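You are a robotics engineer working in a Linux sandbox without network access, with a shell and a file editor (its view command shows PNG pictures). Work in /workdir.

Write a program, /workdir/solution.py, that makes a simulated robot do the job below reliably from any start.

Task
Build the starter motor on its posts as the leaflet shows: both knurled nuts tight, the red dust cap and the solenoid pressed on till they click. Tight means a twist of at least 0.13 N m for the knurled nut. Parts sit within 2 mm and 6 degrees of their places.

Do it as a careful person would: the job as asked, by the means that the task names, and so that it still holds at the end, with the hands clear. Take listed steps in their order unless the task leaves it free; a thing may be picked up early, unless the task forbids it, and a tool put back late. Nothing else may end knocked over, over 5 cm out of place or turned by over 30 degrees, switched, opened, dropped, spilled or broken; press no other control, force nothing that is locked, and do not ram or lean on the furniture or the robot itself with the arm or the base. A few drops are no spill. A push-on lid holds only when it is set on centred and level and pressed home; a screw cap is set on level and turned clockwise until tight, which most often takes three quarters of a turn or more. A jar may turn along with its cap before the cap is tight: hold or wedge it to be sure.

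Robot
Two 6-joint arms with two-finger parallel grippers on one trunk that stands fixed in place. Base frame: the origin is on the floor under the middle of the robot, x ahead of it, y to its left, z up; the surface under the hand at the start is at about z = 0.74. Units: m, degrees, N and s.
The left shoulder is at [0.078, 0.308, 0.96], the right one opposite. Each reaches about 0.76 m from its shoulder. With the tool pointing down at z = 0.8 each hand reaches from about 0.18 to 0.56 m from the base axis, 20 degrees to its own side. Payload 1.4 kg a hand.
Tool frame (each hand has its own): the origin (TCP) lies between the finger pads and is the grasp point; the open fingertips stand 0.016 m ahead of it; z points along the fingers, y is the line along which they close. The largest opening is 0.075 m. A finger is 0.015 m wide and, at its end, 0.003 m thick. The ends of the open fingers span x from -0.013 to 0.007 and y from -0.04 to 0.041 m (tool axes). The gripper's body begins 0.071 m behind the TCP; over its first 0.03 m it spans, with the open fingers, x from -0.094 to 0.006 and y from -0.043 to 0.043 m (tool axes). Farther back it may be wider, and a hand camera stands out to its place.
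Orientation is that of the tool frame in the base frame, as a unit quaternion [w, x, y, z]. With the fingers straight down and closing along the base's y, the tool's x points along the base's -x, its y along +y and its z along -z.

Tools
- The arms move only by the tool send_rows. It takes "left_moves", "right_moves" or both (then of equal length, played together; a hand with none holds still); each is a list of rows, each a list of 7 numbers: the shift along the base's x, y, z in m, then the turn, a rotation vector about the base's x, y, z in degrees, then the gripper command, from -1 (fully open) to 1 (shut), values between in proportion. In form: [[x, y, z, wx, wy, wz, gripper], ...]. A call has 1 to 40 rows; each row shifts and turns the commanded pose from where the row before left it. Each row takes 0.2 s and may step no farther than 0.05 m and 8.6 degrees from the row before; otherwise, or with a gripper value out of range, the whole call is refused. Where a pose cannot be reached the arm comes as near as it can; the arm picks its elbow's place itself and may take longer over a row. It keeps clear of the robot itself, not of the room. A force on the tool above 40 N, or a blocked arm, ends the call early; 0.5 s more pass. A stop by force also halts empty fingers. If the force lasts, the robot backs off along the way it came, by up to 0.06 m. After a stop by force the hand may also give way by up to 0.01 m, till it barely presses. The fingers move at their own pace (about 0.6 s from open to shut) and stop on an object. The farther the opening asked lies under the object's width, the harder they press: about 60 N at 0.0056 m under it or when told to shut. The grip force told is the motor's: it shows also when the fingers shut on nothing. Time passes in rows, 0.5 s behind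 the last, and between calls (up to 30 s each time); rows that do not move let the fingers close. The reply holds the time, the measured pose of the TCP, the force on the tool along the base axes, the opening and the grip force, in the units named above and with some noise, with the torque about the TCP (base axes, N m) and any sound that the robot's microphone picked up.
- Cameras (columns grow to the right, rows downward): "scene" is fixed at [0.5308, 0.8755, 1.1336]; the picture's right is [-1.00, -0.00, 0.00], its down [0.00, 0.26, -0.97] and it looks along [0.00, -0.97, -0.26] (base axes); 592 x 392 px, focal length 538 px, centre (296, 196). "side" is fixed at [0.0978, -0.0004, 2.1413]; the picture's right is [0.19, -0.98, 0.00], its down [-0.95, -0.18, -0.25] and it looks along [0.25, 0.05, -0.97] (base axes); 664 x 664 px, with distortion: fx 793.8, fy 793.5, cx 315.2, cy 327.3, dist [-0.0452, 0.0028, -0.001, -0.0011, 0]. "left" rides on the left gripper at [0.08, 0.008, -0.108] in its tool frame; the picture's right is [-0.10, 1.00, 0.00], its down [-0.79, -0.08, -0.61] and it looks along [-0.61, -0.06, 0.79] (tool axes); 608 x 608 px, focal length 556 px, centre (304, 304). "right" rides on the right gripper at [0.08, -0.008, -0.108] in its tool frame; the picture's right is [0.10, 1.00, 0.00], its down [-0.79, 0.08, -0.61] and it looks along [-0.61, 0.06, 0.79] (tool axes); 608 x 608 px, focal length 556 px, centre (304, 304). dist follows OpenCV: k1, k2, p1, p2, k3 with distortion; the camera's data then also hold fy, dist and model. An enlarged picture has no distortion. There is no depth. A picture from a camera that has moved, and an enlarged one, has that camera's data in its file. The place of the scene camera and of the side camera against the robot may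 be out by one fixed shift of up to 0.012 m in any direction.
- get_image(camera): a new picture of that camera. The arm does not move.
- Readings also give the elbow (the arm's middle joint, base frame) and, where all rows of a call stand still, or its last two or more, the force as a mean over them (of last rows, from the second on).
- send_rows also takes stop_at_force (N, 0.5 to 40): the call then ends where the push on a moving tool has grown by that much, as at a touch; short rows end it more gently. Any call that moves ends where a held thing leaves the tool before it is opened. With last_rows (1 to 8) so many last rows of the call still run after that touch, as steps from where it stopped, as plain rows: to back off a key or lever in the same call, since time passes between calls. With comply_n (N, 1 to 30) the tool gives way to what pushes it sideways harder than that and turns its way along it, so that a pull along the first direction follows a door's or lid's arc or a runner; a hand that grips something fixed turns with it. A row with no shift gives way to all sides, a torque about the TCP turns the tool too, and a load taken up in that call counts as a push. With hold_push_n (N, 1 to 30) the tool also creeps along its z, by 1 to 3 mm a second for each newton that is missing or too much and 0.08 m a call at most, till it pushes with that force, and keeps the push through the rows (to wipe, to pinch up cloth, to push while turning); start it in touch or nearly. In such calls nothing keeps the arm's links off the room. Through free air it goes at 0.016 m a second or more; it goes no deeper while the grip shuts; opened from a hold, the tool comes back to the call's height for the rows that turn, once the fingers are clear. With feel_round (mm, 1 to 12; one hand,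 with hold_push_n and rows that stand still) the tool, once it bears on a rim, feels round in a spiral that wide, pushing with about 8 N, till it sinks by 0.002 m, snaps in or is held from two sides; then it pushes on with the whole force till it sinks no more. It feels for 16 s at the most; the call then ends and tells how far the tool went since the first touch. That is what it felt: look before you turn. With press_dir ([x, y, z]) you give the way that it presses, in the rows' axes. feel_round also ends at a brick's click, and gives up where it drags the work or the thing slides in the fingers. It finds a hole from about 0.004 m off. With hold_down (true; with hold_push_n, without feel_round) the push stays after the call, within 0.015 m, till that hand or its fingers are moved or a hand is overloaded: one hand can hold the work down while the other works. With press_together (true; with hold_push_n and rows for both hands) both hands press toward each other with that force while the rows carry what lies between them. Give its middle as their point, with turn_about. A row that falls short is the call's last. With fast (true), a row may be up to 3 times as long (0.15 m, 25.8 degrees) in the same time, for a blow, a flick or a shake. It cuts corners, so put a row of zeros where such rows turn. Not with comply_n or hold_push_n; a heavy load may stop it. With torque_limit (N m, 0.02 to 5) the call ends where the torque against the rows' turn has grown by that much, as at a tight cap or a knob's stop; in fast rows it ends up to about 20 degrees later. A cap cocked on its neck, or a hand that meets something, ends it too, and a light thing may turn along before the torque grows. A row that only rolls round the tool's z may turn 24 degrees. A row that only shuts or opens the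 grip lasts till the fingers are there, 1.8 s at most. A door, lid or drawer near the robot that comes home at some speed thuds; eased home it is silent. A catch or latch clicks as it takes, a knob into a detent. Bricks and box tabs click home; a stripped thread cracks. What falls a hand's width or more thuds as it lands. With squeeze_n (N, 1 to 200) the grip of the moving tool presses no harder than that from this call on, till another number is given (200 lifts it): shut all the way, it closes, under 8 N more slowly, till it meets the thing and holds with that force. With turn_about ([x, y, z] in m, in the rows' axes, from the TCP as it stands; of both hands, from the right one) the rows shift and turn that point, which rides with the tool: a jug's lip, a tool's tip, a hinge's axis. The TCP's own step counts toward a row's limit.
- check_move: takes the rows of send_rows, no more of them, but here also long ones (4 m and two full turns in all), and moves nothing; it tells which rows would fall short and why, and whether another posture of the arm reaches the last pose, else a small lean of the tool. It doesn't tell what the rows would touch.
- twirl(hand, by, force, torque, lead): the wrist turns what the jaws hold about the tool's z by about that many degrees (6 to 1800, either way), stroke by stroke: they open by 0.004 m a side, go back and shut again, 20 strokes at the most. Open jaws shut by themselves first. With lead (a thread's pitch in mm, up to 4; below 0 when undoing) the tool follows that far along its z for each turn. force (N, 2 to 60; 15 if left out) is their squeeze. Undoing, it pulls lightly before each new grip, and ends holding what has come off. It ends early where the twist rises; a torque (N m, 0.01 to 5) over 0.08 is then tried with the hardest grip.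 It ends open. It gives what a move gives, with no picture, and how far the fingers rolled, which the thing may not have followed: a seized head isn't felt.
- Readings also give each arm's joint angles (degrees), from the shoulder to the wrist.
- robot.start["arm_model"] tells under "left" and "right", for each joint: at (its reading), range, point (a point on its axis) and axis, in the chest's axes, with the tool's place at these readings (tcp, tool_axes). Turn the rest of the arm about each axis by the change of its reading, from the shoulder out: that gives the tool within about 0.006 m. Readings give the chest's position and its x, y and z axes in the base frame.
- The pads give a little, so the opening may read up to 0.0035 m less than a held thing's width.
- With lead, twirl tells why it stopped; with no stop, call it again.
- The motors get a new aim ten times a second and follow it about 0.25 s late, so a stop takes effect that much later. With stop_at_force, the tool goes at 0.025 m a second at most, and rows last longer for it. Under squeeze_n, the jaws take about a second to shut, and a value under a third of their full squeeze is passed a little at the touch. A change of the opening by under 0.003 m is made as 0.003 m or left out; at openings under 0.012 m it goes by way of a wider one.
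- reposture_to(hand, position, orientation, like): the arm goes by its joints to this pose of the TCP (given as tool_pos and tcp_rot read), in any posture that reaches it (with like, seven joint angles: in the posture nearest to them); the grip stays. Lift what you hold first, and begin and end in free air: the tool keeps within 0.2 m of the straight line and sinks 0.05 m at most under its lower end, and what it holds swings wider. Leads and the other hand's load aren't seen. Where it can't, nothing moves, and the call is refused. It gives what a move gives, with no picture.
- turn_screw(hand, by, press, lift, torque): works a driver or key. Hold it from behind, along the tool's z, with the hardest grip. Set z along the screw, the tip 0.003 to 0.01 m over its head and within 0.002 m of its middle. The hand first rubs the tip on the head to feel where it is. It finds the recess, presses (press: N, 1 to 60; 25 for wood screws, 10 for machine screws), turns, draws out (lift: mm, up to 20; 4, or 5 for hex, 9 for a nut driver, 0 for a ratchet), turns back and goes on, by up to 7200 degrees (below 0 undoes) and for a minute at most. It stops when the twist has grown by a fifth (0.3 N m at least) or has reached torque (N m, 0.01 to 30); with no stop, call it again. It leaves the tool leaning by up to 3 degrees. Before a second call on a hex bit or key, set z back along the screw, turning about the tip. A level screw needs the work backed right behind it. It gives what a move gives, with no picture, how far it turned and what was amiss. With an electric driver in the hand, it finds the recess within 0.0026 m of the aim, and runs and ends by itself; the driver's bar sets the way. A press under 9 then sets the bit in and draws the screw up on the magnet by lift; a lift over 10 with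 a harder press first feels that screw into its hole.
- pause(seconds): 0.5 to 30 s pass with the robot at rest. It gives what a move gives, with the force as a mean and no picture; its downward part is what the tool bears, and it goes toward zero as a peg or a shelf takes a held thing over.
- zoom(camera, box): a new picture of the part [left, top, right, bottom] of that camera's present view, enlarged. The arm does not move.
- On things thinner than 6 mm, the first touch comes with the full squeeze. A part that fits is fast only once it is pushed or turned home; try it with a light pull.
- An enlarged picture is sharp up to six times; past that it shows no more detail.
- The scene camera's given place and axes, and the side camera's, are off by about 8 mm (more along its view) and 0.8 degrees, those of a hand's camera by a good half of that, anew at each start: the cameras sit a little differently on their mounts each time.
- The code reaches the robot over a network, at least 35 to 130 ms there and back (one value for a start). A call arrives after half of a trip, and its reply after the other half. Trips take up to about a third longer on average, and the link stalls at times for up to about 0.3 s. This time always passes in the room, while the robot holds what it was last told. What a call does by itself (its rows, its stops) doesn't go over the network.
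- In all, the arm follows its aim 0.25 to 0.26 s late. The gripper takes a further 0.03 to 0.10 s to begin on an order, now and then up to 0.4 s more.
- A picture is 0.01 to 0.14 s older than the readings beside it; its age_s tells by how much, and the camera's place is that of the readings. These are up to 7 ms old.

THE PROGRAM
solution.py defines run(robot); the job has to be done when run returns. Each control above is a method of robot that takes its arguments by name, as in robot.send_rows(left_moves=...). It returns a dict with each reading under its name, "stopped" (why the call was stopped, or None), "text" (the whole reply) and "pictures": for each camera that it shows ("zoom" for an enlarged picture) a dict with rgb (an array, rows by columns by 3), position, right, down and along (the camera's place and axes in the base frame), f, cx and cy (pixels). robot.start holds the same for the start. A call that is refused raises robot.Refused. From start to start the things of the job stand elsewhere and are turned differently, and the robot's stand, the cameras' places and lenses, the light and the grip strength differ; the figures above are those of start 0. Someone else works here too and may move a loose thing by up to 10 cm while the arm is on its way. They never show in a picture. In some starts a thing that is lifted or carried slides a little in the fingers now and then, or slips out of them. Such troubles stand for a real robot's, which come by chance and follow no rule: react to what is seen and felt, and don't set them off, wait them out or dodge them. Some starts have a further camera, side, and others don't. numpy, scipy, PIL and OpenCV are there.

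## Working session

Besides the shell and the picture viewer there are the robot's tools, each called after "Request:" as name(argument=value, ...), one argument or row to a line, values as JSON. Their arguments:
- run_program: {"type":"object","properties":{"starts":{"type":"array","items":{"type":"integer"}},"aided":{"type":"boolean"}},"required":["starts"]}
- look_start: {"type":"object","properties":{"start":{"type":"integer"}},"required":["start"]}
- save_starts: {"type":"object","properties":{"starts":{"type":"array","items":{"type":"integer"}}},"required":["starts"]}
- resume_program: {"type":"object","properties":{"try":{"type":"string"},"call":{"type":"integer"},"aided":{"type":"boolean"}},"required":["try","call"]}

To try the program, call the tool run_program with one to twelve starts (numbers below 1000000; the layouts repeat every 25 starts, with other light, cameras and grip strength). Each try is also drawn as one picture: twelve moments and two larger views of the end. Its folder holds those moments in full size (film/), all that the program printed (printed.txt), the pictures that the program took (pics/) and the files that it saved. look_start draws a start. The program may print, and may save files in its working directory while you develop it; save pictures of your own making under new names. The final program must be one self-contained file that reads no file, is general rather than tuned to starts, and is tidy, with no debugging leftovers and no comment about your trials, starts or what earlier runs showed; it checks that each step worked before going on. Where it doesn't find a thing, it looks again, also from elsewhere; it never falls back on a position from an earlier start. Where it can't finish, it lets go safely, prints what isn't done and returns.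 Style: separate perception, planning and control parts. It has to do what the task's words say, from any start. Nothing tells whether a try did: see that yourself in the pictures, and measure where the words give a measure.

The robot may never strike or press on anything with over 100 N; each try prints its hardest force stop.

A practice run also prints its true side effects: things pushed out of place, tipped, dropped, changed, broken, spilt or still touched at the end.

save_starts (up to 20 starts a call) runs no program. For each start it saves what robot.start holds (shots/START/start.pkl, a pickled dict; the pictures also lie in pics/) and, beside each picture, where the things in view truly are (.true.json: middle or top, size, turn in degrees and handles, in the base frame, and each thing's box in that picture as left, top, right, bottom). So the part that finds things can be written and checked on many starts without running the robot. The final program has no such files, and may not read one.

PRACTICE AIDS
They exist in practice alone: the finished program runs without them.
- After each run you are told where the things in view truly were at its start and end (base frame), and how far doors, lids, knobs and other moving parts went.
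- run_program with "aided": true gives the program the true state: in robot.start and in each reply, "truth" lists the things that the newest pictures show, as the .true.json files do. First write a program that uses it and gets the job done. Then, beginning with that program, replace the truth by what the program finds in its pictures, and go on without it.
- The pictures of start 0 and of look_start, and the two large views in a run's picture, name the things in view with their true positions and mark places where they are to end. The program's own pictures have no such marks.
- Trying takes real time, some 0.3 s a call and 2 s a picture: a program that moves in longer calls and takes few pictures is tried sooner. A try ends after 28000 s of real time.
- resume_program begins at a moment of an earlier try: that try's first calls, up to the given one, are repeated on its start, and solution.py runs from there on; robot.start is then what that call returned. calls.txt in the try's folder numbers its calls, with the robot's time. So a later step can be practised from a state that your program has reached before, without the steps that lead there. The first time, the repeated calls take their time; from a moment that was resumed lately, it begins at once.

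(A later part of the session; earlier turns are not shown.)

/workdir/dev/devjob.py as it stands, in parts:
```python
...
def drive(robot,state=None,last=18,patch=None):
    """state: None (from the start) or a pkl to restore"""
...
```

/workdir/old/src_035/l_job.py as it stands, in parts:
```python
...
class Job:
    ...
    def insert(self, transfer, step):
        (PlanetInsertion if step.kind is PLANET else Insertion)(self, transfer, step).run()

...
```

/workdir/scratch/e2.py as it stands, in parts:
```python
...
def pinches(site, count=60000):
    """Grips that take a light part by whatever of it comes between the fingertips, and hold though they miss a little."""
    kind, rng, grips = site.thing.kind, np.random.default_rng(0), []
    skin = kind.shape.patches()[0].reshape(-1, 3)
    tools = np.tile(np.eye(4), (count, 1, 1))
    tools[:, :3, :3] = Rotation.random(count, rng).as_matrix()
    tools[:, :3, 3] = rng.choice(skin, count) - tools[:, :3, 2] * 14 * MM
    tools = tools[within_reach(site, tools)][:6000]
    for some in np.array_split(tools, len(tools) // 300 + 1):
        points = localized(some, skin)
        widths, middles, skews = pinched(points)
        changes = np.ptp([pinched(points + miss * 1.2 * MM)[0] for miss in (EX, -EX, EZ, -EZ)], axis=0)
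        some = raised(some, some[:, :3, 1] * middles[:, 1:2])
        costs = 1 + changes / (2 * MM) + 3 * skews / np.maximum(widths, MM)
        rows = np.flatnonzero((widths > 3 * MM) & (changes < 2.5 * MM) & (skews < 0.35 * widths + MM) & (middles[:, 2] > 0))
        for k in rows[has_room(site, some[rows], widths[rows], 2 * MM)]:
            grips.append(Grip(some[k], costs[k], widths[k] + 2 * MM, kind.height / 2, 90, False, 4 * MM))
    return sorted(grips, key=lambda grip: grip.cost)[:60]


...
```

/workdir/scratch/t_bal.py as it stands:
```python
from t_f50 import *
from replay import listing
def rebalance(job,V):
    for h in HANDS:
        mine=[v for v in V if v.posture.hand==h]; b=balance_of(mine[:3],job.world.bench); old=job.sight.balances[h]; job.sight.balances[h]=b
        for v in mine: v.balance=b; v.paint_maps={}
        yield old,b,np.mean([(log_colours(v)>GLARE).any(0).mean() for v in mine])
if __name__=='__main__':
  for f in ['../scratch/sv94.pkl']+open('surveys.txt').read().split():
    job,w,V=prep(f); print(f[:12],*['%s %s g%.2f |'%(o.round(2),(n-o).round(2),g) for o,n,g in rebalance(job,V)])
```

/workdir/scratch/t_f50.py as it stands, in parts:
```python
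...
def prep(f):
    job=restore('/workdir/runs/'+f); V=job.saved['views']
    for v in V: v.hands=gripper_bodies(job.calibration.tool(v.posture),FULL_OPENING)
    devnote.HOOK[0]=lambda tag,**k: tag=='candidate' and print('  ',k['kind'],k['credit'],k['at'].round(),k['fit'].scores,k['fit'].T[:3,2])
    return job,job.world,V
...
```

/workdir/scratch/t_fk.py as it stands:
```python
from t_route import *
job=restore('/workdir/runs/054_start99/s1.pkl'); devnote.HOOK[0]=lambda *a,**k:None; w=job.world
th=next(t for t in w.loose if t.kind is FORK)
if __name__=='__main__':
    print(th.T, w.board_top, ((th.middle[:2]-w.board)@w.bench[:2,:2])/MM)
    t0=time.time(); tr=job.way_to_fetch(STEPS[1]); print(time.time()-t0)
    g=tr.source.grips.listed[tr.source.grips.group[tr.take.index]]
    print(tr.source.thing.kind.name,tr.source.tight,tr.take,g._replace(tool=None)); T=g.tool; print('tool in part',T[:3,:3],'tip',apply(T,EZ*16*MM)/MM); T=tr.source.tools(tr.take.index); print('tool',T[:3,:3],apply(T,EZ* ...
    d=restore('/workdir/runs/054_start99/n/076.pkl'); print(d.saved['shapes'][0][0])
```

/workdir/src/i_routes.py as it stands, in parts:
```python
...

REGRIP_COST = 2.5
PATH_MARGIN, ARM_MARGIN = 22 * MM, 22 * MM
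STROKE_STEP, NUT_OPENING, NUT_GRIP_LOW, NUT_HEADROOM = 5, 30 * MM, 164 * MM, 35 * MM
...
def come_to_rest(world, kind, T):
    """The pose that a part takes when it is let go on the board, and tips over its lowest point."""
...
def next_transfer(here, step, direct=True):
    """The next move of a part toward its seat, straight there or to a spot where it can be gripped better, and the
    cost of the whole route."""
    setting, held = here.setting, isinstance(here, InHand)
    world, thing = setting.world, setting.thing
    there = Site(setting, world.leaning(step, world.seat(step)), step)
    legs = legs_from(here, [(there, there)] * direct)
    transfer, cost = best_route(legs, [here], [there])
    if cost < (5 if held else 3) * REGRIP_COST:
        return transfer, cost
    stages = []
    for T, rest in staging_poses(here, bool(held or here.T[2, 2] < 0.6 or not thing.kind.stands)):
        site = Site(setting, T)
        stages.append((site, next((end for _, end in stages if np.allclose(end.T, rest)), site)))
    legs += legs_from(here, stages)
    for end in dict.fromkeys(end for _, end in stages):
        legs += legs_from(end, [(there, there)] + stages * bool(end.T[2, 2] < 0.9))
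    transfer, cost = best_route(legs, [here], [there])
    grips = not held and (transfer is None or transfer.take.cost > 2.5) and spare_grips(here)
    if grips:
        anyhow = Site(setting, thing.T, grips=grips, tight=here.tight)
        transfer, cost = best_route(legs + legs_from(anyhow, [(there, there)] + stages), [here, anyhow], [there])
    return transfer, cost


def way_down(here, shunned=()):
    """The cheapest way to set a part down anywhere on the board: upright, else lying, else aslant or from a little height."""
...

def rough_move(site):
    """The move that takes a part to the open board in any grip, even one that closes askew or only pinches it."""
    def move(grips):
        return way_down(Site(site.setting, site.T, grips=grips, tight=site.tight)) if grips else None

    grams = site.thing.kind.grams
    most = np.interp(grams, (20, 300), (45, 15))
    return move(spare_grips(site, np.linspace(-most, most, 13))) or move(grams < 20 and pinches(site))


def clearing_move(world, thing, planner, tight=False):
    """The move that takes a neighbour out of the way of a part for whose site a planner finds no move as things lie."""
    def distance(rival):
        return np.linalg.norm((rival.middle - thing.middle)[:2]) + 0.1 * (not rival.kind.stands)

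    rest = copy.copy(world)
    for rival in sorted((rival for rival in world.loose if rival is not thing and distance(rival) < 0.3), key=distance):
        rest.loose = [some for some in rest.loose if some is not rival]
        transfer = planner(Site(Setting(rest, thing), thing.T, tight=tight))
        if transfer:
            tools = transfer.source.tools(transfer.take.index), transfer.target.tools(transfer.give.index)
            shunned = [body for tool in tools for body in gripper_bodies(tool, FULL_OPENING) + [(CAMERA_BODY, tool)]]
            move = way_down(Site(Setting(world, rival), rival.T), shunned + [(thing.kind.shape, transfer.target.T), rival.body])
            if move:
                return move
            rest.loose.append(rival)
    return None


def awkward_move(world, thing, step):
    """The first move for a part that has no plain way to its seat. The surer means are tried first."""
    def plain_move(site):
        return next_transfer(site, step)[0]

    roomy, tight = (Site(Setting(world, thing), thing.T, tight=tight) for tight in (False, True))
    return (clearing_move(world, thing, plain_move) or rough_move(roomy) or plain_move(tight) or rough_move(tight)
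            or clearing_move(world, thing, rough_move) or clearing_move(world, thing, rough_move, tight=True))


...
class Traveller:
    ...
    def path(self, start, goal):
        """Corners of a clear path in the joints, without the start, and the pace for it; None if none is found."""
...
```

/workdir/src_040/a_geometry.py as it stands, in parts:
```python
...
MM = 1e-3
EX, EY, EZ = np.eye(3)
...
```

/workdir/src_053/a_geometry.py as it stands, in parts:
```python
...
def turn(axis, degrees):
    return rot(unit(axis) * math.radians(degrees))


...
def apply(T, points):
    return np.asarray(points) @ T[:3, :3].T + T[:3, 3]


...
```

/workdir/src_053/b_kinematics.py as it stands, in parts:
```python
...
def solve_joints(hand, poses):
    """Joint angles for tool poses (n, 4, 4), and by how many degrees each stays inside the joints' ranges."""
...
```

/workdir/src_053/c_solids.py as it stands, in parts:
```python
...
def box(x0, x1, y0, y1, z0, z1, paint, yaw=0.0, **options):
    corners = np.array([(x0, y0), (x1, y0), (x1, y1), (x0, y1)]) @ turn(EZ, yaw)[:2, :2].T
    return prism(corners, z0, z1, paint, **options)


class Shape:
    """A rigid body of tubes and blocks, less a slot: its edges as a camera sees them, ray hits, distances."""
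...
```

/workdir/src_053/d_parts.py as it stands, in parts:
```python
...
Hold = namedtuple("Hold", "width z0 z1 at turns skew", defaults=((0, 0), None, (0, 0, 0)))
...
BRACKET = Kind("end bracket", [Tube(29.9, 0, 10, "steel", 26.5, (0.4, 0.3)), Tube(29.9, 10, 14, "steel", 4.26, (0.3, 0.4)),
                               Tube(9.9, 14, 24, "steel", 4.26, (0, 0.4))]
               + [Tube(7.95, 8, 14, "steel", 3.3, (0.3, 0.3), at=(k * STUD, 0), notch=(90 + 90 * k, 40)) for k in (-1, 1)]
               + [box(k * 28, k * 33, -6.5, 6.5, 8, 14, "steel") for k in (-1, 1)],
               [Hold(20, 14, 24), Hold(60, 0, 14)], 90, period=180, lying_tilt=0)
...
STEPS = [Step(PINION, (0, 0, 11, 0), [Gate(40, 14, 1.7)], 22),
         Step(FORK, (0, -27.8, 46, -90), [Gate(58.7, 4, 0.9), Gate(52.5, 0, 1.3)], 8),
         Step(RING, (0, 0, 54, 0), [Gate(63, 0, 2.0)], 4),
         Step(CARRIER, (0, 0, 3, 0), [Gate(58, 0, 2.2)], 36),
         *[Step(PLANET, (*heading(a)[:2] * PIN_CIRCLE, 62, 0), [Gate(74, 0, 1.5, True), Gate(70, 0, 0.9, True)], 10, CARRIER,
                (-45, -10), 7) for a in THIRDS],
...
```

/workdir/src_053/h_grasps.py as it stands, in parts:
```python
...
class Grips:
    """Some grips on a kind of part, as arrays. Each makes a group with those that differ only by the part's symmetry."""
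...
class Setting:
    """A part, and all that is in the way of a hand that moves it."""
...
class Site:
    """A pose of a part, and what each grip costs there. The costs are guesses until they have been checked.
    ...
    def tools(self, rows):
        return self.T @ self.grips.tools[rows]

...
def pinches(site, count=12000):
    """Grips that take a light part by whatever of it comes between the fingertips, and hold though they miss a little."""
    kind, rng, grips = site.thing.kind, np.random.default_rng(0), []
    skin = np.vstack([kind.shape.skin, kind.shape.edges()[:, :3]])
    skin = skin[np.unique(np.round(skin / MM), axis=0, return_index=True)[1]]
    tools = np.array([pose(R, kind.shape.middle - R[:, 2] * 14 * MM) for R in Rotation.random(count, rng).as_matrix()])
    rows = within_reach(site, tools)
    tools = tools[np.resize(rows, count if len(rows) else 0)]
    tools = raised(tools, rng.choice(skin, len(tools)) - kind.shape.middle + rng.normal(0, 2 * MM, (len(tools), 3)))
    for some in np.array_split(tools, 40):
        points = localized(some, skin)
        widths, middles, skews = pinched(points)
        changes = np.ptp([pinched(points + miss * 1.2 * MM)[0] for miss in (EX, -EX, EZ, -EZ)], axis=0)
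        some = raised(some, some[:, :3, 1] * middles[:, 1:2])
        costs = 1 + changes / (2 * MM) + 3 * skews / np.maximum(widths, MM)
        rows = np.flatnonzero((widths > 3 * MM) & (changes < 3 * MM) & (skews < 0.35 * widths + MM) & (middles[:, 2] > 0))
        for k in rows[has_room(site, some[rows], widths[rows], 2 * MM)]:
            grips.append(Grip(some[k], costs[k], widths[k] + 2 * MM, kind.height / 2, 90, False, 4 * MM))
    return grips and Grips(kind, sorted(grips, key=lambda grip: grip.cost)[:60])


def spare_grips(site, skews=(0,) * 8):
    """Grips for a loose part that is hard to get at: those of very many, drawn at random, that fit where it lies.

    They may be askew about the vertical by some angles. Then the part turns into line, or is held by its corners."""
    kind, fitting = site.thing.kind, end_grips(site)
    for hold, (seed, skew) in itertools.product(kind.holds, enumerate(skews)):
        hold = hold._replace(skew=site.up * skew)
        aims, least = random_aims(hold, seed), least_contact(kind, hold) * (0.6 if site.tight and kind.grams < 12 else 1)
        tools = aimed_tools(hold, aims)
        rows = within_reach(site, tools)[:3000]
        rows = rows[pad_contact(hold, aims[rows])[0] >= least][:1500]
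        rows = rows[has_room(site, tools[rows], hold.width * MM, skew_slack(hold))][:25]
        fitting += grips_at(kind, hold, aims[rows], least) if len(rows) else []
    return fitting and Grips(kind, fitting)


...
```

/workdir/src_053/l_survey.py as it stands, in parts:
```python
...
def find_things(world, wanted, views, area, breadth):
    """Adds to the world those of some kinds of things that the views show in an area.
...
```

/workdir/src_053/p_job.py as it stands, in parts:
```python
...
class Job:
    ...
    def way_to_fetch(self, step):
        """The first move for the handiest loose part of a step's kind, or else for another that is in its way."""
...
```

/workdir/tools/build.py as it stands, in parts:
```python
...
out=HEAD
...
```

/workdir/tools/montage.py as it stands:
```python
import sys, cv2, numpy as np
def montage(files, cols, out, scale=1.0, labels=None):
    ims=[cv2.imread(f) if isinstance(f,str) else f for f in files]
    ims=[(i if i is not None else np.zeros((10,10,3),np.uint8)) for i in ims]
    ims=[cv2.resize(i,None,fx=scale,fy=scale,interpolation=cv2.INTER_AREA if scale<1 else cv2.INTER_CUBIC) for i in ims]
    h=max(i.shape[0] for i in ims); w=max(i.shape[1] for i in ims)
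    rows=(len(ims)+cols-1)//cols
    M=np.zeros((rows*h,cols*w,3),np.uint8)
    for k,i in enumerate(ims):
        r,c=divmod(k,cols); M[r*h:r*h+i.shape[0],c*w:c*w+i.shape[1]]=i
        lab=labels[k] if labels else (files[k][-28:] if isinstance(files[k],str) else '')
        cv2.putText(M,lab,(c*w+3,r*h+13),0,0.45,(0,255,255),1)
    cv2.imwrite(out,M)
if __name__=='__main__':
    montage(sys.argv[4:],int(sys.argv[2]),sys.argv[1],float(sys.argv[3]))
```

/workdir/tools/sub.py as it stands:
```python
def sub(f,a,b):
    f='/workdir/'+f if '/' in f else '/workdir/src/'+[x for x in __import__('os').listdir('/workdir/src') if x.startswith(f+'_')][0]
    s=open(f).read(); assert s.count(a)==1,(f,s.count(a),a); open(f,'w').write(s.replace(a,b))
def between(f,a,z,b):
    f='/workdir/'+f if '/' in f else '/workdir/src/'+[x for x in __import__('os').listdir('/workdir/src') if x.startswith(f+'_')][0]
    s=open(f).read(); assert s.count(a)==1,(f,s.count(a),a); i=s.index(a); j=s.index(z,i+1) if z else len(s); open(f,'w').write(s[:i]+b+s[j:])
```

```bash
cd /workdir && cat src/mm_scout.py && grep -n "def attitudes" -A28 src/l_survey.py && grep -n "BRACKET = " -B2 -A8 src/d_parts.py && grep -n "FORK = " -B2 -A10 src/d_parts.py && grep -n "^class Kind" -A40 src/d_parts.py && cat scratch/t_route.py
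```

```text
from m_mover import *

CEILING = Shape([box(-300, 450, -500, 500, 100, 130, "black")])


class Scout:
    """Looks over the table from above: to calibrate the arms, and to find parts."""

    def __init__(self, job):
        self.rig, self.sight, self.mover, self.world = job.rig, job.sight, job.mover, job.world
        self.calibration, self.views, self.hand, self.table = job.calibration, [], HANDS[1], None
        self.chance = np.random.default_rng(0)

    def look_at(self, point, radius=0.0, steep=0.85):
        """Adds a view of a point, enlarged to a radius if one is given, from a side from which none has seen it yet."""
        earlier = [unit(point - view.eye) for view in self.views if view.shows(view.project(point), 60)]

        def preference(lines):
            length = np.linalg.norm(lines, axis=1)
            lines = lines / length[:, None]
            repeats = sum(np.exp(-np.square(lines - line).sum(1) / 0.2) for line in earlier)
            return 3 * np.abs(lines[:, 2] + steep) + 8 * np.abs(length - 0.38) + repeats * (1.5 if radius else 0.4)

        hands = sorted(HANDS, key=lambda hand: -SIDE[hand] * point[1] - 0.05 * (hand == self.hand))
        return any(self.go_and_look(hand, point, (0.34, 0.38, 0.42, 0.47), preference, radius) for hand in hands)

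    def go_and_look(self, hand, point, distances, preference, radius=0.0):
        """Takes a picture of a point, keeping the hands above whatever may stand on the table unseen."""
        occluders = self.world.motor() + [(HOLDERS, self.world.bench)]
        occluders += [thing.body for thing in self.world.loose if np.linalg.norm(thing.middle - point) > thing.kind.shape.girth]
        points = point + np.vstack([np.zeros(3), *(heading(a) * radius / 3 for a in QUARTERS)])
        self.world.unseen = [(CEILING, self.world.bench)]
        try:
            self.mover.park(other(hand))
            if not self.mover.look_from(hand, points, distances, preference, occluders):
                return False
        except Lost:
            raise
        except Stuck:
            return False
        finally:
            self.world.unseen = []
        self.hand = hand
        self.views.append(self.sight.picture(hand, point if radius else None, radius))
        return True

    def tour(self, area, count):
        """Adds views of an area, each of the stretch that has been seen the least. Yields them as they are taken."""
        xs, ys = np.meshgrid(*(np.arange(a, b, 0.02) for a, b in area.T), indexing="ij")
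        cells = np.dstack([xs, ys, 0 * xs + self.world.board_top])
        tried = np.zeros(xs.shape)
        for _ in range(count):
            seen = sum(coverage(view, cells, self.world.motor()) for view in self.views) + tried
            wants = cv2.GaussianBlur(0.35 ** seen, (0, 0), 3.5, borderType=cv2.BORDER_CONSTANT)
            wants *= (1 + 0.5 * (ys * SIDE[self.hand] > 0)) * self.chance.uniform(0.9, 1.1, xs.shape)
            point = cells.reshape(-1, 3)[wants.argmax()]
            tried += 0.5 * (np.linalg.norm(cells - point, axis=2) < 0.1)
            if self.look_at(point):
                yield self.views[-1]

    def calibrate(self, scene):
        """Learns where the hands truly are against the bench, from views of the housing and the board."""
        sight, calibration = self.sight, self.calibration
        calibration.guess_bench(housing_from_afar(scene).T)
        self.world.bench = calibration.bench()
        for hand in HANDS:
            sight.learn_fingers(hand, sight.lenses[hand])
        for hand in HANDS:
            views, found = [], 0
            for azimuth, elevation in ((-10, 55), (-60, 70), (-35, 40), (10, 70), (-70, 50), (-30, 60)):
                wanted = 0.3 * (heading(azimuth * SIDE[hand]) * math.cos(math.radians(elevation)) - EZ * math.sin(math.radians(elevation)))
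                if found < 3 and self.go_and_look(hand, apply(self.world.bench, [0, -0.015, 0.07]), (0.3, 0.34),
                                                  lambda lines: np.linalg.norm(lines - wanted, axis=1) * 15):
                    views.append(self.views[-1])
                    sight.learn_fingers(hand, views[-1])
                    found += sight.learn_housing(views[-1])
                    self.world.bench = calibration.bench()
            if found < 2:
                raise Stuck("the housing can't be made out")
            sight.balances[hand] = balance_of(views, self.world.bench)
            for view in views:
                view.balance = sight.balances[hand]
                sight.learn_board(view)

    def survey(self, kinds):
        """Looks over the whole table, calibrating on as it goes, and finds the leaflet and some kinds of parts."""
        world, sight = self.world, self.sight
        for view in self.tour(world.board + np.array([(-0.25, -0.44), (0.3, 0.44)]), 13):
            sight.learn_housing(view)
            sight.learn_board(view)
            world.bench = self.calibration.bench()
        for view in self.views:
            sight.place(view)
        world.leaflet, self.table = find_leaflet(self.views, world), find_table(self.views, world)
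        self.find(kinds, self.table)

    def find(self, kinds, area):
        """Finds some kinds of parts in an area, with more views where they are missing or in doubt. Returns those not found."""
        world, known = self.world, list(self.world.loose)
        for sure, breadth in ((0.62, 1), (0.48, 2), (0, 2)):
            kinds, hunches = find_things(world, kinds, self.views, area, breadth)
            doubtful = [thing for thing in world.loose if thing not in known and sure and not is_certain(thing, sure, self.views, world)]
            note("found", missing=[kind.name for kind in kinds], doubtful=[(thing.kind.name, round(thing.score, 2)) for thing in doubtful])
            if kinds and sure:
                list(self.tour(area, 3))
            for thing in 2 * (doubtful + hunches) if sure else ():
                self.look_at(thing.middle, thing.kind.shape.radius + 30 * MM, 0.7)
            for thing in doubtful:
                world.loose.remove(thing)
                kinds.append(thing.kind)
            known = list(world.loose)
        self.views = []
        return kinds

    def check_board(self):
        """Looks at the motor, which shows it if the board has slid with the parts that stand on it."""
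        point = apply(self.world.bench, HOUSING.middle)
        if self.look_at(point):
            self.sight.motor_views([self.hand], point)

    def search(self, kind, near):
        """Looks for a lost part, and for others that have been moved: first near a point if one is given, then all over the table."""
        self.mover.park_both()
        self.check_board()
        missing = [kind]
        areas = [] if near is None else [(np.clip(near[:2] + [[-0.14], [0.14]], *self.table), 3)]
        for area, count in areas + [(self.table, 10)]:
            list(self.tour(area - [[0.04, 0], [0, 0]], count))
            for thing in displaced_things(self.world, self.views, area):
                self.world.loose.remove(thing)
                missing.append(thing.kind)
            missing = self.find(missing, area)
            if not missing:
                return
        self.world.doubted = []
        raise Stuck(f"the {missing[0].name} can't be found")
101:def attitudes(kind):
102-    """The ways in which a part can rest on level ground, but for turns that hardly show."""
103-    turns = range(0, kind.period, 15) if kind in (FORK, BRACKET, BRUSH_PLATE) else [0]
104-    ways = [turn(EZ, a) @ turn(EY, tilt) for tilt in ([0] if kind.flips else [0, 195 if kind is FORK else 180]) for a in turns]
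105-    if kind.lying_tilt:
106-        turns = range(0, 180 if kind.flips else 360, 10 if kind.height > 50 * MM else 20)
107-        ways += [turn(EZ, a) @ turn(EY, kind.lying_tilt) @ turn(EZ, 180 - side) for a in turns for side in kind.sides or [180]]
108-    return ways
109-
110-
111-def rest_heights(world, shape, R, spots):
112-    """The height of a shape's middle when it is let down, turned by R, on the table, and on the board at some spots."""
113-    axes = world.bench[:3, :3]
114-    points = (shape.skin - shape.middle) @ R.T @ axes
115-    points = points[np.argsort(points[:, 2])]
116-    points = points[points[:, 2] < points[0, 2] + BOARD_THICKNESS + 3 * MM]
117-    points = points[np.sort(np.unique(np.floor(points[:, :2] / (4 * MM)) @ [1, 999], return_index=True)[1])]
118-    local = (spots - world.board) @ axes[:2, :2]
119-    over = np.ones((len(spots), len(points)), bool)
120-    for k in (0, 1):
121-        places, rows = np.unique(np.round(local[:, k] / MM), return_inverse=True)
122-        over &= (np.abs(places[:, None] * MM + points[:, k]) < BOARD_HALF[k] - MM)[rows]
123-    return world.board_top - BOARD_THICKNESS - points[0, 2], over.any(1) * (world.board_top - points[over.argmax(1), 2])
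124-
125-
126-def resting_places(world, kind, spots):
127-    """Attitudes of a part, each with the places of its middle at which it could rest so: level, or off the board's edge."""
128-    local = (spots - world.board) @ world.bench[:2, :2]
129-    for R in attitudes(kind):
122-                   + [box(12.9, 14.75, -3.75, 3.75, 7.5, 13, "black", yaw=a) for a in QUARTERS],
123-                   [Hold(47.5, 6, 14, turns=QUARTERS), Hold(60, 4, 6)], 30, period=90, lying_tilt=0)
124:BRACKET = Kind("end bracket", [Tube(29.9, 0, 10, "steel", 26.5, (0.4, 0.3)), Tube(29.9, 10, 14, "steel", 4.26, (0.3, 0.4)),
125-                               Tube(9.9, 14, 24, "steel", 4.26, (0, 0.4))]
126-               + [Tube(7.95, 8, 14, "steel", 3.3, (0.3, 0.3), at=(k * STUD, 0), notch=(90 + 90 * k, 40)) for k in (-1, 1)]
127-               + [box(k * 28, k * 33, -6.5, 6.5, 8, 14, "steel") for k in (-1, 1)],
128-               [Hold(20, 14, 24), Hold(60, 0, 14)], 90, period=180, lying_tilt=0)
129-CAP = Kind("dust cap", [Tube(13, 0, 9.5, "red", 10, (0.3, 0.2)), Tube(13, 9.5, 12, "red", 0, (0.2, 1))],
130-           [Hold(26, 0, 11)], 5, squeeze=20)
131-NUT = Kind("knurled nut", [Tube(7.05, 0, 1.9, "gold", 3.3, (0.45, 0, 0.8)), Tube(8.9, 1.9, 12, "gold", 3.3, rough=0.25)],
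132-           [Hold(18, 1.9, 12)], 15, squeeze=25)
96-                               Tube(11, 34.4, 41.9, "dark", 5.2, (0, 0.3, 0, 1.5))],
97-              [Hold(22, 34.4, 42), Hold(36, 14, 34)], 180)
98:FORK = Kind("shift fork", fork_solids(), bar(7.55, 4.3, 16, (3.5, 0), 90) + bar(12.2, 4.3, 16, (3.5, 0), 0), 5, period=360,
99-            lying_tilt=105, sides=(-102.5, 102.5))
100-RING = Kind("ring gear", [Tube(26, 0, 3.9, "blue", 5.2, (0.6, 0, 0, 1.6)), Tube(26, 3.9, 20, "blue", 22.2, (0, 0, 0, 1)),
101-                          Tube(22.2, 3.9, 16, "blue", 21.4, outline=False)], [Hold(52, 1, 20), *walls(3.8, 5, 20, 24.1)], 55)
102-CARRIER = Kind("planet carrier", [Tube(5, 0, 55, "steel", bevels=(2,)), Tube(18.95, 55, 58.9, "steel", bevels=(0.6, 0.6))]
103-               + [Tube(2.45, 58.9, 67.1, "steel", bevels=(0, 0.6), at=heading(a)[:2] * PIN_CIRCLE) for a in THIRDS],
104-               [Hold(37.9, 55.3, 58.7), Hold(10, 2, 55)], 50, period=120, stands=False, lying_tilt=76)
105-PLANET = Kind("planet gear", [Tube(8.5, 0, 8, "dark", 2.68, rough=0.4)], [Hold(16, 0, 8)], 10, flips=True, squeeze=25)
106-TOOTH_PITCH = 24
107-TOOTHED_PLANET = Shape([Tube(7.03, 0, 8.1, "dark", 2.69)] + [Tooth((6.88, 1.05), (8.49, 0.4), 8.1, a, "dark") for a in range(0, 360, TOOTH_PITCH)])
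108-COVER = Kind("gear cover plate", [Tube(22, 0, 3, "brass", 5.5, (1,)), Tube(26, 3, 5, "brass", 5.5, (0.3, 0.3)),
60:class Kind:
61-    """A kind of part. period is the turn after which it looks the same (0: any); flips: the same upside down.
62-
63-    sides are the headings about its axis that can be up when it lies, if it isn't round."""
64-
65-    def __init__(self, name, solids, holds, grams, period=0, flips=False, squeeze=40, stands=True, lying_tilt=90, sides=()):
66-        self.name, self.shape, self.holds = name, Shape(solids), holds
67-        self.grams, self.period, self.flips, self.squeeze = grams, period, flips, squeeze
68-        self.stands, self.lying_tilt, self.sides = stands, lying_tilt, sides
69-        self.height = self.shape.skin[:, 2].max()
70-
71-    def side_toward(self, up):
72-        """That side of the part which can be up when it lies, and is nearest to one of its directions."""
73-        return max(map(heading, self.sides), key=lambda side: side @ up, default=up)
74-
75-
76-def fork_solids():
77-    solids = [box(-12, 31.5, -4, 4, 0, 4.3, "white"), box(-0.25, 7.3, -6.1, 6.1, 4.3, 16, "white"),
78-              prism([(-11.8, 8.2), (-11.8, -8.2), (-15.7, -3.65), (-15.7, 3.65)], 0, 4.3, "white")]
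79-    for k in (-1, 1):
80-        solids += [prism([(-31.5, k * 15.1), (-19.5, k * 15.1), (-22.7, k * 11.6), (-31.5, k * 11.6)], 0, 4.3, "white"),
81-                   prism([(-19.5, k * 15.1), (-11.8, k * 8.2), (-15.7, k * 3.65), (-22.7, k * 11.6)], 0, 4.3, "white")]
82-    return solids
83-
84-
85-def bar(width, z0, z1, middle, angle):
86-    """Holds, from either side, on a bar that runs at an angle through a point."""
87-    return [Hold(width, z0, z1, (turn(EZ, -a) @ [*middle, 0])[:2], (a,)) for a in (angle, angle + 180)]
88-
89-
90-def walls(width, z0, z1, radius):
91-    return [Hold(width, z0, z1, (0, k * radius)) for k in (-1, 1)]
92-
93-
94-QUARTERS, THIRDS = (0, 90, 180, 270), (0, 120, 240)
95-PINION = Kind("pinion drive", [Tube(12.8, 0, 14.1, "dark", 5.2, rough=1.2), Tube(18, 14.1, 34.4, "brass", 5.2, (0.4, 0.4)),
96-                               Tube(11, 34.4, 41.9, "dark", 5.2, (0, 0.3, 0, 1.5))],
97-              [Hold(22, 34.4, 42), Hold(36, 14, 34)], 180)
98-FORK = Kind("shift fork", fork_solids(), bar(7.55, 4.3, 16, (3.5, 0), 90) + bar(12.2, 4.3, 16, (3.5, 0), 0), 5, period=360,
99-            lying_tilt=105, sides=(-102.5, 102.5))
100-RING = Kind("ring gear", [Tube(26, 0, 3.9, "blue", 5.2, (0.6, 0, 0, 1.6)), Tube(26, 3.9, 20, "blue", 22.2, (0, 0, 0, 1)),
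"""plans all steps on surveyed worlds: t_route.py S[:kind] ..."""
import sys; sys.path.insert(0,'/workdir/dev')
import os; os.chdir('/workdir/scratch')
from devjob import *
def load(s):
    if os.path.exists(f'w{s}.pkl'): return restore(f'w{s}.pkl').world
    job=restore(f'survey{s}.pkl'); d=pickle.load(open(f'world{s}.pkl','rb')); w=job.world; w.leaflet=d['leaflet']; w.loose=[Thing(BYNAME[n],T) for n,T in d['things']]; return w
def upto(w,kind):
    for st in STEPS:
        if st.kind is kind: return st,next(t for t in w.loose if t.kind is kind)
        w.loose.remove(next(t for t in w.loose if t.kind is st.kind)); w.built.append(Thing(st.kind,seat_pose(st)))
if __name__=='__main__':
  for s in sys.argv[1:]:
    s,_,only=s.partition(':'); w=load(int(s)); out=[]; t00=time.time()
    for st in STEPS:
        th=next((t for t in w.loose if t.kind is st.kind),None); t0=time.time()
        if th is not None:
            txt=st.kind.name.split()[-1 if st.kind in(CARRIER,FRAME,BRACKET,NUT,PLUNGER,SPRING,FORK,CAP) else 0][:5]+'(%d,%d t%.0f):'%(*th.middle[:2]/MM,angle_between(th.T[:3,2],EZ)); n=0
            while n<5 and only in st.kind.name:
                tr,cost=next_transfer(Site(Setting(w,th),th.T),st); n+=1
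                if not tr:
                    tr=awkward_move(w,th,st)
                    if not tr: txt+='NONE'; break
                    r=tr.target.thing; r.T=come_to_rest(w,r.kind,tr.target.T); txt+='[%s %s%.1f to %s t%.0f]*'%(r.kind.name,tr.hand[0],tr.cost,(r.middle[:2]/MM).round(),angle_between(r.T[:3,2],EZ)); continue
                txt+='%s%.1f'%(tr.hand[0],tr.cost)+'*'*(tr.source.grips is not grips_of(st.kind))
                if tr.target.step: break
                th.T=come_to_rest(w,th.kind,tr.target.T); txt+='>'
            if n and (n>1+(st.kind is PLANET) or not tr or tr.cost>4+2*(st.kind is PLANET) or only or '*' in txt): out.append(txt+' %.0fs'%(time.time()-t0))
            w.loose.remove(th)
        w.built.append(Thing(st.kind,seat_pose(st)))
    import resource; print(resource.getrusage(0).ru_maxrss//1000,"MB",end=" "); print(s,(w.bench[:2,3]/MM).round(),'%.0fs'%(time.time()-t00),' | '.join(out),flush=True)
```

```bash
cd /workdir && cat tools/sub.py | head -30 && python3 - <<'E'
import sys; sys.path.insert(0,'tools')
from sub import *
sub('l','''    if kind.lying_tilt:
        turns = range(0, 180 if kind.flips else 360, 10 if kind.height > 50 * MM else 20)
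        ways += [turn(EZ, a) @ turn(EY, kind.lying_tilt) @''','''    if kind.lying_tilt or kind.sides:
        turns = range(0, 180 if kind.flips else 360, 10 if kind.height > 50 * MM else 20)
        ways += [turn(EZ, a) @ turn(EY, kind.lying_tilt or 90) @''')
sub('d','[Hold(20, 14, 24), Hold(60, 0, 14)], 90, period=180, lying_tilt=0)','[Hold(20, 14, 24), Hold(60, 0, 14)], 90, period=180, lying_tilt=0, sides=(60, 90, 120))')
sub('h','    return grips and Grips(kind, sorted(grips, key=lambda grip: grip.cost)[:60])','    return sorted(grips, key=lambda grip: grip.cost)[:60]')
sub('h','    return fitting and Grips(kind, fitting)','    return fitting')
sub('i','anyhow = Site(setting, thing.T, grips=grips, tight=here.tight)','anyhow = Site(setting, thing.T, grips=Grips(thing.kind, grips), tight=here.tight)')
between('i','def rough_move(site):','def clearing_move','''def rough_move(site, worst=np.inf):
    """The move that takes a part to the open board in any grip up to a cost, even one that closes askew or only pinches it."""
    def move(grips):
        grips = [grip for grip in grips if grip.cost < worst]
        return way_down(Site(site.setting, site.T, grips=Grips(kind, grips), tight=site.tight)) if grips else None

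    kind = site.thing.kind
    most = np.interp(kind.grams, (20, 300), (45, 15))
    return move(spare_grips(site, np.linspace(-most, most, 13))) or move(pinches(site) if kind.grams < 20 else [])


''')
sub('i','''    roomy, tight = (Site(Setting(world, thing), thing.T, tight=tight) for tight in (False, True))
    return (clearing_move(world, thing, plain_move) or rough_move(roomy) or plain_move(tight) or rough_move(tight)
            or clearing_move(world, thing, rough_move) or clearing_move(world, thing, rough_move, tight=True))''','''    def firm_move(site):
        return rough_move(site, FIRM_GRIP_COST)

    roomy, tight = (Site(Setting(world, thing), thing.T, tight=tight) for tight in (False, True))
    return (clearing_move(world, thing, plain_move) or firm_move(roomy) or clearing_move(world, thing, firm_move)
            or rough_move(roomy) or plain_move(tight) or rough_move(tight)
            or clearing_move(world, thing, rough_move) or clearing_move(world, thing, rough_move, tight=True))''')
sub('i','REGRIP_COST = 2.5\n','REGRIP_COST, FIRM_GRIP_COST = 2.5, 1.5\n')
E
grep -n "def find_table" -A22 src/l_survey.py; grep -n "TABLE_ENDS" src/*.py; grep -n "def balance_of" -A16 src/*.py; grep -n "def rough_move" -A14 src/i_routes.py
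```

```text
def sub(f,a,b):
    f='/workdir/'+f if '/' in f else '/workdir/src/'+[x for x in __import__('os').listdir('/workdir/src') if x.startswith(f+'_')][0]
    s=open(f).read(); assert s.count(a)==1,(f,s.count(a),a); open(f,'w').write(s.replace(a,b))
def between(f,a,z,b):
    f='/workdir/'+f if '/' in f else '/workdir/src/'+[x for x in __import__('os').listdir('/workdir/src') if x.startswith(f+'_')][0]
    s=open(f).read(); assert s.count(a)==1,(f,s.count(a),a); i=s.index(a); j=s.index(z,i+1) if z else len(s); open(f,'w').write(s[:i]+b+s[j:])
42:def find_table(views, world):
43-    """The corners of the stretch of the table on which parts can lie: from its near edge to the leaflet's foot."""
44-    xs, ys = np.meshgrid(np.arange(0.05, 0.85, CELL), np.arange(-0.55, 0.55, 4 * CELL), indexing="ij")
45-    points = np.dstack([xs, ys, 0 * xs + world.board_top - BOARD_THICKNESS])
46-    shown = [look_up(open_map(view, []), view, points) for view in views]
47-    ground = sum(free * look_up(paint_map(view, paint), view, points) for view, free in zip(views, shown) for paint in ("board", "wood"))
48-    edge = xs[((ground - 0.3 * sum(shown)) / (sum(shown) + 0.1)).sum(1).cumsum().argmin(), 0]
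49-    return np.array([(min(edge, world.board[0] - BOARD_HALF[0]) - 0.01, world.board[1] - 0.49), world.board + (0.3, 0.49)])
50-
51-
52-def find_leaflet(views, world):
53-    """The pose of the leaflet, which leans on its stand behind the board."""
54-    foot = pose(world.bench[:3, :3], [*world.board, world.board_top - BOARD_THICKNESS])
55-    shifts = np.array(list(itertools.product(np.arange(0.195, 0.32, 0.007), np.arange(-0.1, 0.1, 0.007), [0])))
56-    a, b, _, d = LEAFLET.solids[0].top
57-    across, up = (grid.ravel() for grid in np.meshgrid(np.linspace(-0.14, 1.14, 20), np.linspace(-0.15, 0.9, 12)))
58-    points = apply(foot, a + np.outer(across, b - a) + np.outer(up, d - a) + shifts[:, None])
59-    signs = np.where((across > 0) & (across < 1) & (up > 0), 1, -1)
60-    votes = sum(look_up(open_map(view, world.motor()), view, points)
61-                * (look_up(cv2.dilate(paint_map(view, "white"), np.ones((5, 5), np.uint8)), view, points) - 0.5) @ signs for view in views)
62-
63-    def fitted(T, rounds=3):
64-        fit = fit_pose(LEAFLET, T, views, stiffness((10, 10, 1), (0.2, 1.5, 3)), world.motor(), 8, np.zeros(3))
src/g_world.py:5:TABLE_ENDS = -0.635, 0.65
src/g_world.py:208:    return (np.minimum(along - TABLE_ENDS[0], TABLE_ENDS[1] - along) - balls[:, 3]).min(1)
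src/ee_colours.py:57:def balance_of(views, bench):
src/ee_colours.py-58-    """The colour cast and brightness of a camera, from the tint that some of its views give the board."""
src/ee_colours.py-59-    shares = np.array(list(itertools.product(np.linspace(-0.9, 0.9, 30), repeat=2)))
src/ee_colours.py-60-    points, colours = apply(bench, BOARD_MIDDLE + shares * BOARD_HALF @ np.eye(2, 3)), []
src/ee_colours.py-61-    for view in views:
src/ee_colours.py-62-        shown = look_up(open_map(view, [(HOUSING, bench)]), view, points) > 0.5
src/ee_colours.py-63-        columns, rows = (view.project(points[shown]) / SHRINK).astype(int).T
src/ee_colours.py-64-        colours.append(log_colours(view)[:, rows, columns])
src/ee_colours.py-65-    r, g, b = colours = np.hstack(colours)
src/ee_colours.py-66-    plain = (colours < GLARE).all(0) & (np.abs(r - g - np.median(r - g)) < 0.06)
src/ee_colours.py-67-    tint = np.median((colours[::2] - g)[:, plain | (plain.sum() < 30)], 1)
src/ee_colours.py-68-    return np.float32([*tint - PAINTS["board"][:2], np.median(colours.mean(0))])
src/ee_colours.py-69-
src/ee_colours.py-70-
src/ee_colours.py-71-def paints_seen(kind, T, views, occluders):
src/ee_colours.py-72-    """For each paint of a part at a pose: how surely the views show it at points where they should.
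src/ee_colours.py-73-
140:def rough_move(site, worst=np.inf):
141-    """The move that takes a part to the open board in any grip up to a cost, even one that closes askew or only pinches it."""
142-    def move(grips):
143-        grips = [grip for grip in grips if grip.cost < worst]
144-        return way_down(Site(site.setting, site.T, grips=Grips(kind, grips), tight=site.tight)) if grips else None
145-
146-    kind = site.thing.kind
147-    most = np.interp(kind.grams, (20, 300), (45, 15))
148-    return move(spare_grips(site, np.linspace(-most, most, 13))) or move(pinches(site) if kind.grams < 20 else [])
149-
150-
151-def clearing_move(world, thing, planner, tight=False):
152-    """The move that takes a neighbour out of the way of a part for whose site a planner finds no move as things lie."""
153-    def distance(rival):
154-        return np.linalg.norm((rival.middle - thing.middle)[:2]) + 0.1 * (not rival.kind.stands)
```

```bash
cd /workdir && python3 - <<'E'
import sys; sys.path.insert(0,'tools')
from sub import *
sub('ee','    r, g, b = colours = np.hstack(colours)','    r, g, _ = colours = np.hstack(colours)')
sub('mm','''        missing = [kind]
        areas = [] if near is None else [(np.clip(near[:2] + [[-0.14], [0.14]], *self.table), 3)]
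        for area, count in areas + [(self.table, 10)]:''','''        missing, table = [kind], self.table + [[0, -ROLLING], [0, ROLLING]]
        areas = [] if near is None else [(np.clip(near[:2] + [[-0.14], [0.14]], *table), 3)]
        for area, count in areas + [(table, 12)]:''')
sub('mm','CEILING = Shape([box(-300, 450, -500, 500, 100, 130, "black")])\n','CEILING = Shape([box(-300, 450, -500, 500, 100, 130, "black")])\n# A part that has been dropped may roll this much farther along the table than where parts are laid out.\nROLLING = 0.09\n')
E
cat scratch/t_reg.py scratch/t_f50.py; ls runs/054_start9/*.pkl; cat > scratch/t_fk3.py <<'E'
from t_fk import *
for k in range(4):
    t0=time.time(); tr=job.way_to_fetch(STEPS[1]); r=tr.source.thing
    g=tr.source.grips.listed[tr.source.grips.group[tr.take.index]]
    print('%.0fs'%(time.time()-t0),r.kind.name,tr.hand,'tight',tr.source.tight,'cost %.1f take %.1f'%(tr.cost,tr.take.cost),'opening',tr.take.opening,g._replace(tool=None)); T=g.tool; print('  y in part',T[:3,1],'z',T[:3,2],'tip',apply(T,EZ*16*MM)/MM); T=tr.source.tools(tr.take.index); print('  tool z',T[:3,2],solve_joints(tr.hand,T),'->',tr.target.T[:3,3]/MM,flush=True)
    if tr.target.step: break
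    r.T=come_to_rest(w,r.kind,tr.target.T)
E
cd scratch && python3 t_fk3.py
```

```text
from t_bal import *
import os
gain=float(os.environ.get('GAIN',0))
for f in sys.argv[1:]:
    job,w,V=prep(f); devnote.HOOK[0]=lambda *a,**k:None; t0=time.time()
    if gain:
        k=math.exp(gain-job.sight.balances['right'][2])
        for v in V:
            if v.posture.hand=='right' or os.environ.get('BOTH'): v.rgb=np.clip((v.rgb+12.)*k-12,0,255).astype(np.uint8); v.__dict__.pop('store',None); v.__init__(v.rgb,v.f,v.centre,v.camera) if 0 else None
    list(rebalance(job,V)); old=w.leaflet; w.leaflet=find_leaflet(V,w); area=find_table(V,w); kinds=list(job.saved.get('kinds',[s.kind for s in STEPS])); w.loose=[]
    out='%s leaflet %s table %s'%(f[:12],((w.leaflet[:2,3]-old[:2,3])/MM).round(),((area[0,0]-job.saved['area'][0,0])/MM).round())
    kinds,h=find_things(w,kinds,V,area,1); d=[t for t in w.loose if not is_certain(t,0.62,V,w)]
    out+=' | missing %s doubt %s'%([k.name for k in kinds],[(t.kind.name,round(float(t.score),2)) for t in d])
    if kinds: kinds,h=find_things(w,kinds,V,area,2); out+=' then %s'%[k.name for k in kinds]
    s0='/workdir/runs/'+f.split('/')[0]+'/s0.pkl'
    if os.path.exists(s0):
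        ref=restore(s0).world.loose; devnote.HOOK[0]=lambda *a,**k:None
        out+=' | differ %s'%[(t.kind.name,(t.middle/MM).round(),round(float(t.score),2)) for t in w.loose if not any(r.kind is t.kind and np.linalg.norm(r.middle-t.middle)<5*MM and abs(abs(r.T[2,2])-abs(t.T[2,2]))<0.2 for r in ref)]
    else: out+='\n'+listing(w)
    print(out,'%.0fs'%(time.time()-t0),flush=True)
from t_route import *
def prep(f):
    job=restore('/workdir/runs/'+f); V=job.saved['views']
    for v in V: v.hands=gripper_bodies(job.calibration.tool(v.posture),FULL_OPENING)
    devnote.HOOK[0]=lambda tag,**k: tag=='candidate' and print('  ',k['kind'],k['credit'],k['at'].round(),k['fit'].scores,k['fit'].T[:3,2])
    return job,job.world,V
if __name__=='__main__':
    job,w,V=prep('049_start71/find082.pkl')
    d=displaced_things(w,V); w.loose=[t for t in w.loose if t not in d]
    print(find_things(w,[PINION]+[t.kind for t in d],V,job.saved['area']),[(t.kind.name,t.middle/MM,t.score) for t in w.loose[-2:]])
    job,w,V=prep('049_start50/find075.pkl'); area=job.saved['area']
    masks=[open_map(v,[b for b in w.bodies() if b[0] is not LEAFLET]) for v in V]
    ev=Evidence(PINION,V,masks,area,w.board_top-BOARD_THICKNESS)
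    ways=next(likely_places(w,PINION,ev,3))
    for R,m,me in ways[:30:2]: print(R[:,2],(m[me.argmax()]/MM).round(),me.max().round(2),len(m))
    near=best_views(PINION.shape,way_poses(PINION.shape,*ways[0][:2])[0],V,masks)
    for T in likeliest_ways(PINION.shape,ways,near,w.bodies())[1]:
        f=fit_pose(PINION.shape,T,near,stiffness((4,4,1),(6,6,15)),w.bodies(),2.5,most=200); print(T[:3,2],f.T[:3,2],apply(f.T,PINION.shape.middle)/MM,f.scores,support(PINION,f,near,w.bodies()))
        for pivot in (20.95,24.25):
            f2=fit_pose(PINION.shape,f.T@pose(turn(EX,180),EZ*2*pivot*MM),near,stiffness((4,4,1),(6,6,15)),w.bodies(),1.5); print('     flipped',pivot,f2.scores,support(PINION,f2,near,w.bodies()),apply(f2.T,PINION.shape.middle)/MM)
runs/054_start9/crash.pkl
runs/054_start9/end.pkl
runs/054_start9/find063.pkl
runs/054_start9/find076.pkl
runs/054_start9/find105.pkl
runs/054_start9/find251.pkl
runs/054_start9/find329.pkl
runs/054_start9/find374.pkl
runs/054_start9/find396.pkl
runs/054_start9/find413.pkl
runs/054_start9/find435.pkl
runs/054_start9/find452.pkl
runs/054_start9/find474.pkl
runs/054_start9/find491.pkl
runs/054_start9/find513.pkl
runs/054_start9/find530.pkl
runs/054_start9/find552.pkl
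runs/054_start9/find569.pkl
runs/054_start9/find591.pkl
runs/054_start9/log.pkl
runs/054_start9/s0.pkl
runs/054_start9/s1.pkl
runs/054_start9/s10.pkl
runs/054_start9/s11.pkl
runs/054_start9/s2.pkl
runs/054_start9/s3.pkl
runs/054_start9/s4.pkl
runs/054_start9/s5.pkl
runs/054_start9/s6.pkl
runs/054_start9/s7.pkl
runs/054_start9/s8.pkl
runs/054_start9/s9.pkl
25s field frame left tight False cost 1.3 take 0.5 opening 0.075 Grip(tool=None, cost=np.float64(0.2357142857142857), width=0.06, contact=np.float64(0.0655), tilt=np.float64(60.0), shallow=np.False_, slack=0.0)
  y in part [ 0.71 -0.71  0.  ] z [-0.61 -0.61 -0.5 ] tip [-3.06 -3.06 59.1 ]
  tool z [ 0.86 -0.13 -0.5 ] (array([[ 15.41,  51.2 ,  90.83, -21.03,  95.8 ,   3.74]]), array([66.8])) -> [ 511.26 -230.98  750.86]
15s shift fork left tight False cost 6.3 take 3.2 opening 0.047216960206944714 Grip(tool=None, cost=np.float64(1.4880612244897957), width=0.02921696020694471, contact=np.float64(0.011800000000000003), tilt=np.float64(61.69962276660357), shallow=np.False_, slack=0.017016960206944712)
  y in part [-0.5   0.83 -0.24] z [ 0.86  0.44 -0.26] tip [ 7.15  2.   12.88]
  tool z [ 0.57 -0.51 -0.64] (array([[15.3 , 76.88, 44.38, 12.54, 69.87, 17.12]]), array([18.31])) -> [404.67  39.46 757.66]
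8s shift fork left tight False cost 1.7 take 0.8 opening 0.025550000000000003 Grip(tool=None, cost=np.float64(0.19333333333333333), width=0.00755, contact=np.float64(0.012050000000000003), tilt=np.float64(0.0), shallow=np.False_, slack=0.0)
  y in part [-1.  0.  0.] z [ 0.  0. -1.] tip [3.5 0.  8.3]
  tool z [-0.  0. -1.] (array([[31.76, 52.56, 77.49, 50.61, 89.47, 63.26]]), array([37.39])) -> [407.54  69.46 750.86]
1s shift fork right tight False cost 2.8 take 0.7 opening 0.0302 Grip(tool=None, cost=np.float64(0.7576190476190477), width=0.012199999999999999, contact=np.float64(0.013800000000000002), tilt=np.float64(40.0), shallow=np.False_, slack=0.0)
  y in part [-0. -1.  0.] z [-0.64  0.   -0.77] tip [ 0.29  0.   14.47]
  tool z [ 0.32  0.56 -0.77] (array([[ 44.97,  40.57, 107.49,  -6.17,  79.94, -11.25]]), array([67.51])) -> [487.21 -78.83 797.66]
```

```bash
cd /workdir && cat > solution.py <<'E'
import sys
sys.path.insert(0, '/workdir/dev')
from devjob import drive
def run(robot):
    drive(robot, '/workdir/runs/054_start99/s1.pkl', last=2)
E
cat > scratch/t_br.py <<'E'
from t_f50 import *
for f in ('find396','find413','find435'):
    job,w,V=prep('054_start9/%s.pkl'%f); t0=time.time(); print(f,[k.name for k in job.saved['kinds']],len(V),job.saved['area'].ravel())
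    print(find_things(w,list(job.saved['kinds']),V,job.saved['area'],1)[0],[(t.kind.name,t.middle/MM,t.T[:3,2],t.score) for t in w.loose if t.kind is BRACKET],time.time()-t0,flush=True)
E
cd scratch && python3 t_br.py; tail -30 ../runs/054_start9/printed.txt | cut -c1-200 | tail -5
```

```text
find396 ['end bracket'] 16 [ 0.22 -0.45  0.75  0.53]
   end bracket 0.68 [298. 211. 769.] [0.71 0.62 0.74] [ 1.   -0.01  0.  ]
[] [('end bracket', array([297.93, 210.75, 770.2 ]), array([ 1.  , -0.01,  0.  ]), np.float64(0.6810118528825946))] 4.517717361450195
find413 ['end bracket'] 10 [0.22 0.14 0.5  0.42]
   end bracket 0.72 [297. 212. 770.] [0.73 0.69 0.73] [ 1.   -0.02  0.01]
[] [('end bracket', array([297.  , 212.42, 770.26]), array([ 1.  , -0.02,  0.01]), np.float64(0.715799567279629))] 2.1957836151123047
find435 ['end bracket'] 16 [ 0.22 -0.45  0.75  0.53]
   end bracket 0.62 [298. 211. 771.] [0.7  0.49 0.66] [ 1.   -0.   -0.02]
   end bracket 0.25 [714. 163. 770.] [0.22 0.28] [ 1.   -0.01  0.05]
   end bracket 0.27 [704. 111. 770.] [0.29 0.3 ] [0.99 0.01 0.1 ]
[] [('end bracket', array([297.86, 210.51, 770.15]), array([ 1.  , -0.  , -0.02]), np.float64(0.6172197164552975))] 4.559051275253296
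Trying again, since the end bracket can't be found.
Trying again, since the end bracket can't be found.
Trying again, since the end bracket can't be found.
Trying again, since the end bracket can't be found.
Trying again, since the end bracket can't be found.
```

Request:
resume_program(
  try="054_start99",
  call=76,
)

```text
start 99: the program ran to its end; ended at 413 s after 127 calls; force stops 0; side effects: none; picture: runs/055_start99/film.png
truly, at the start (base frame, m): pinion drive middle [0.604, -0.378, 0.761], turned 161.0 degrees; shift fork middle [0.66, 0.065, 0.757], turned -63.0 degrees; ring gear middle [0.361, 0.177, 0.762], turned -104.0 degrees; planet carrier middle [0.316, 0.003, 0.773], turned -178.0 degrees; planet gear middle [0.31, -0.064, 0.744], turned 125.0 degrees; planet gear middle [0.348, -0.321, 0.747], turned -90.0 degrees; planet gear middle [0.379, -0.045, 0.756], turned -111.0 degrees; gear cover plate middle [0.38, -0.208, 0.758], turned -32.0 degrees; starter armature middle [0.518, 0.258, 0.791], turned 35.0 degrees; field frame middle [0.643, 0.157, 0.792], turned 37.0 degrees; brush plate middle [0.502, 0.043, 0.759], turned 139.0 degrees; end bracket middle [0.497, 0.168, 0.764], turned -90.0 degrees; solenoid plunger middle [0.683, -0.108, 0.751], turned -90.0 degrees; return spring middle [0.41, -0.35, 0.751], turned 155.0 degrees; knurled nut middle [0.424, -0.298, 0.758], turned 104.0 degrees; knurled nut middle [0.7, -0.207, 0.746], turned -65.0 degrees
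truly, at the end (base frame, m): pinion drive middle [0.477, -0.045, 0.785], turned -111.0 degrees; shift fork middle [0.477, -0.072, 0.807], turned -91.0 degrees; ring gear middle [0.361, 0.177, 0.762], turned -104.0 degrees; planet carrier middle [0.316, 0.003, 0.773], turned -178.0 degrees; planet gear middle [0.31, -0.064, 0.744], turned 125.0 degrees; planet gear middle [0.348, -0.321, 0.747], turned -90.0 degrees; planet gear middle [0.379, -0.045, 0.756], turned -111.0 degrees; gear cover plate middle [0.38, -0.208, 0.758], turned -32.0 degrees; starter armature middle [0.518, 0.258, 0.791], turned 35.0 degrees; field frame middle [0.5, -0.223, 0.792], turned 0.0 degrees; brush plate middle [0.502, 0.043, 0.759], turned 139.0 degrees; end bracket middle [0.497, 0.168, 0.764], turned -90.0 degrees; solenoid plunger middle [0.683, -0.108, 0.751], turned -90.0 degrees; return spring middle [0.41, -0.35, 0.751], turned 155.0 degrees; knurled nut middle [0.424, -0.298, 0.758], turned 104.0 degrees; knurled nut middle [0.7, -0.207, 0.746], turned -65.0 degrees
Trying again, since the grip has missed the shift fork.
Trying again, since the shift fork is not where it was.
Trying again, since the shift fork is not where it was.
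```

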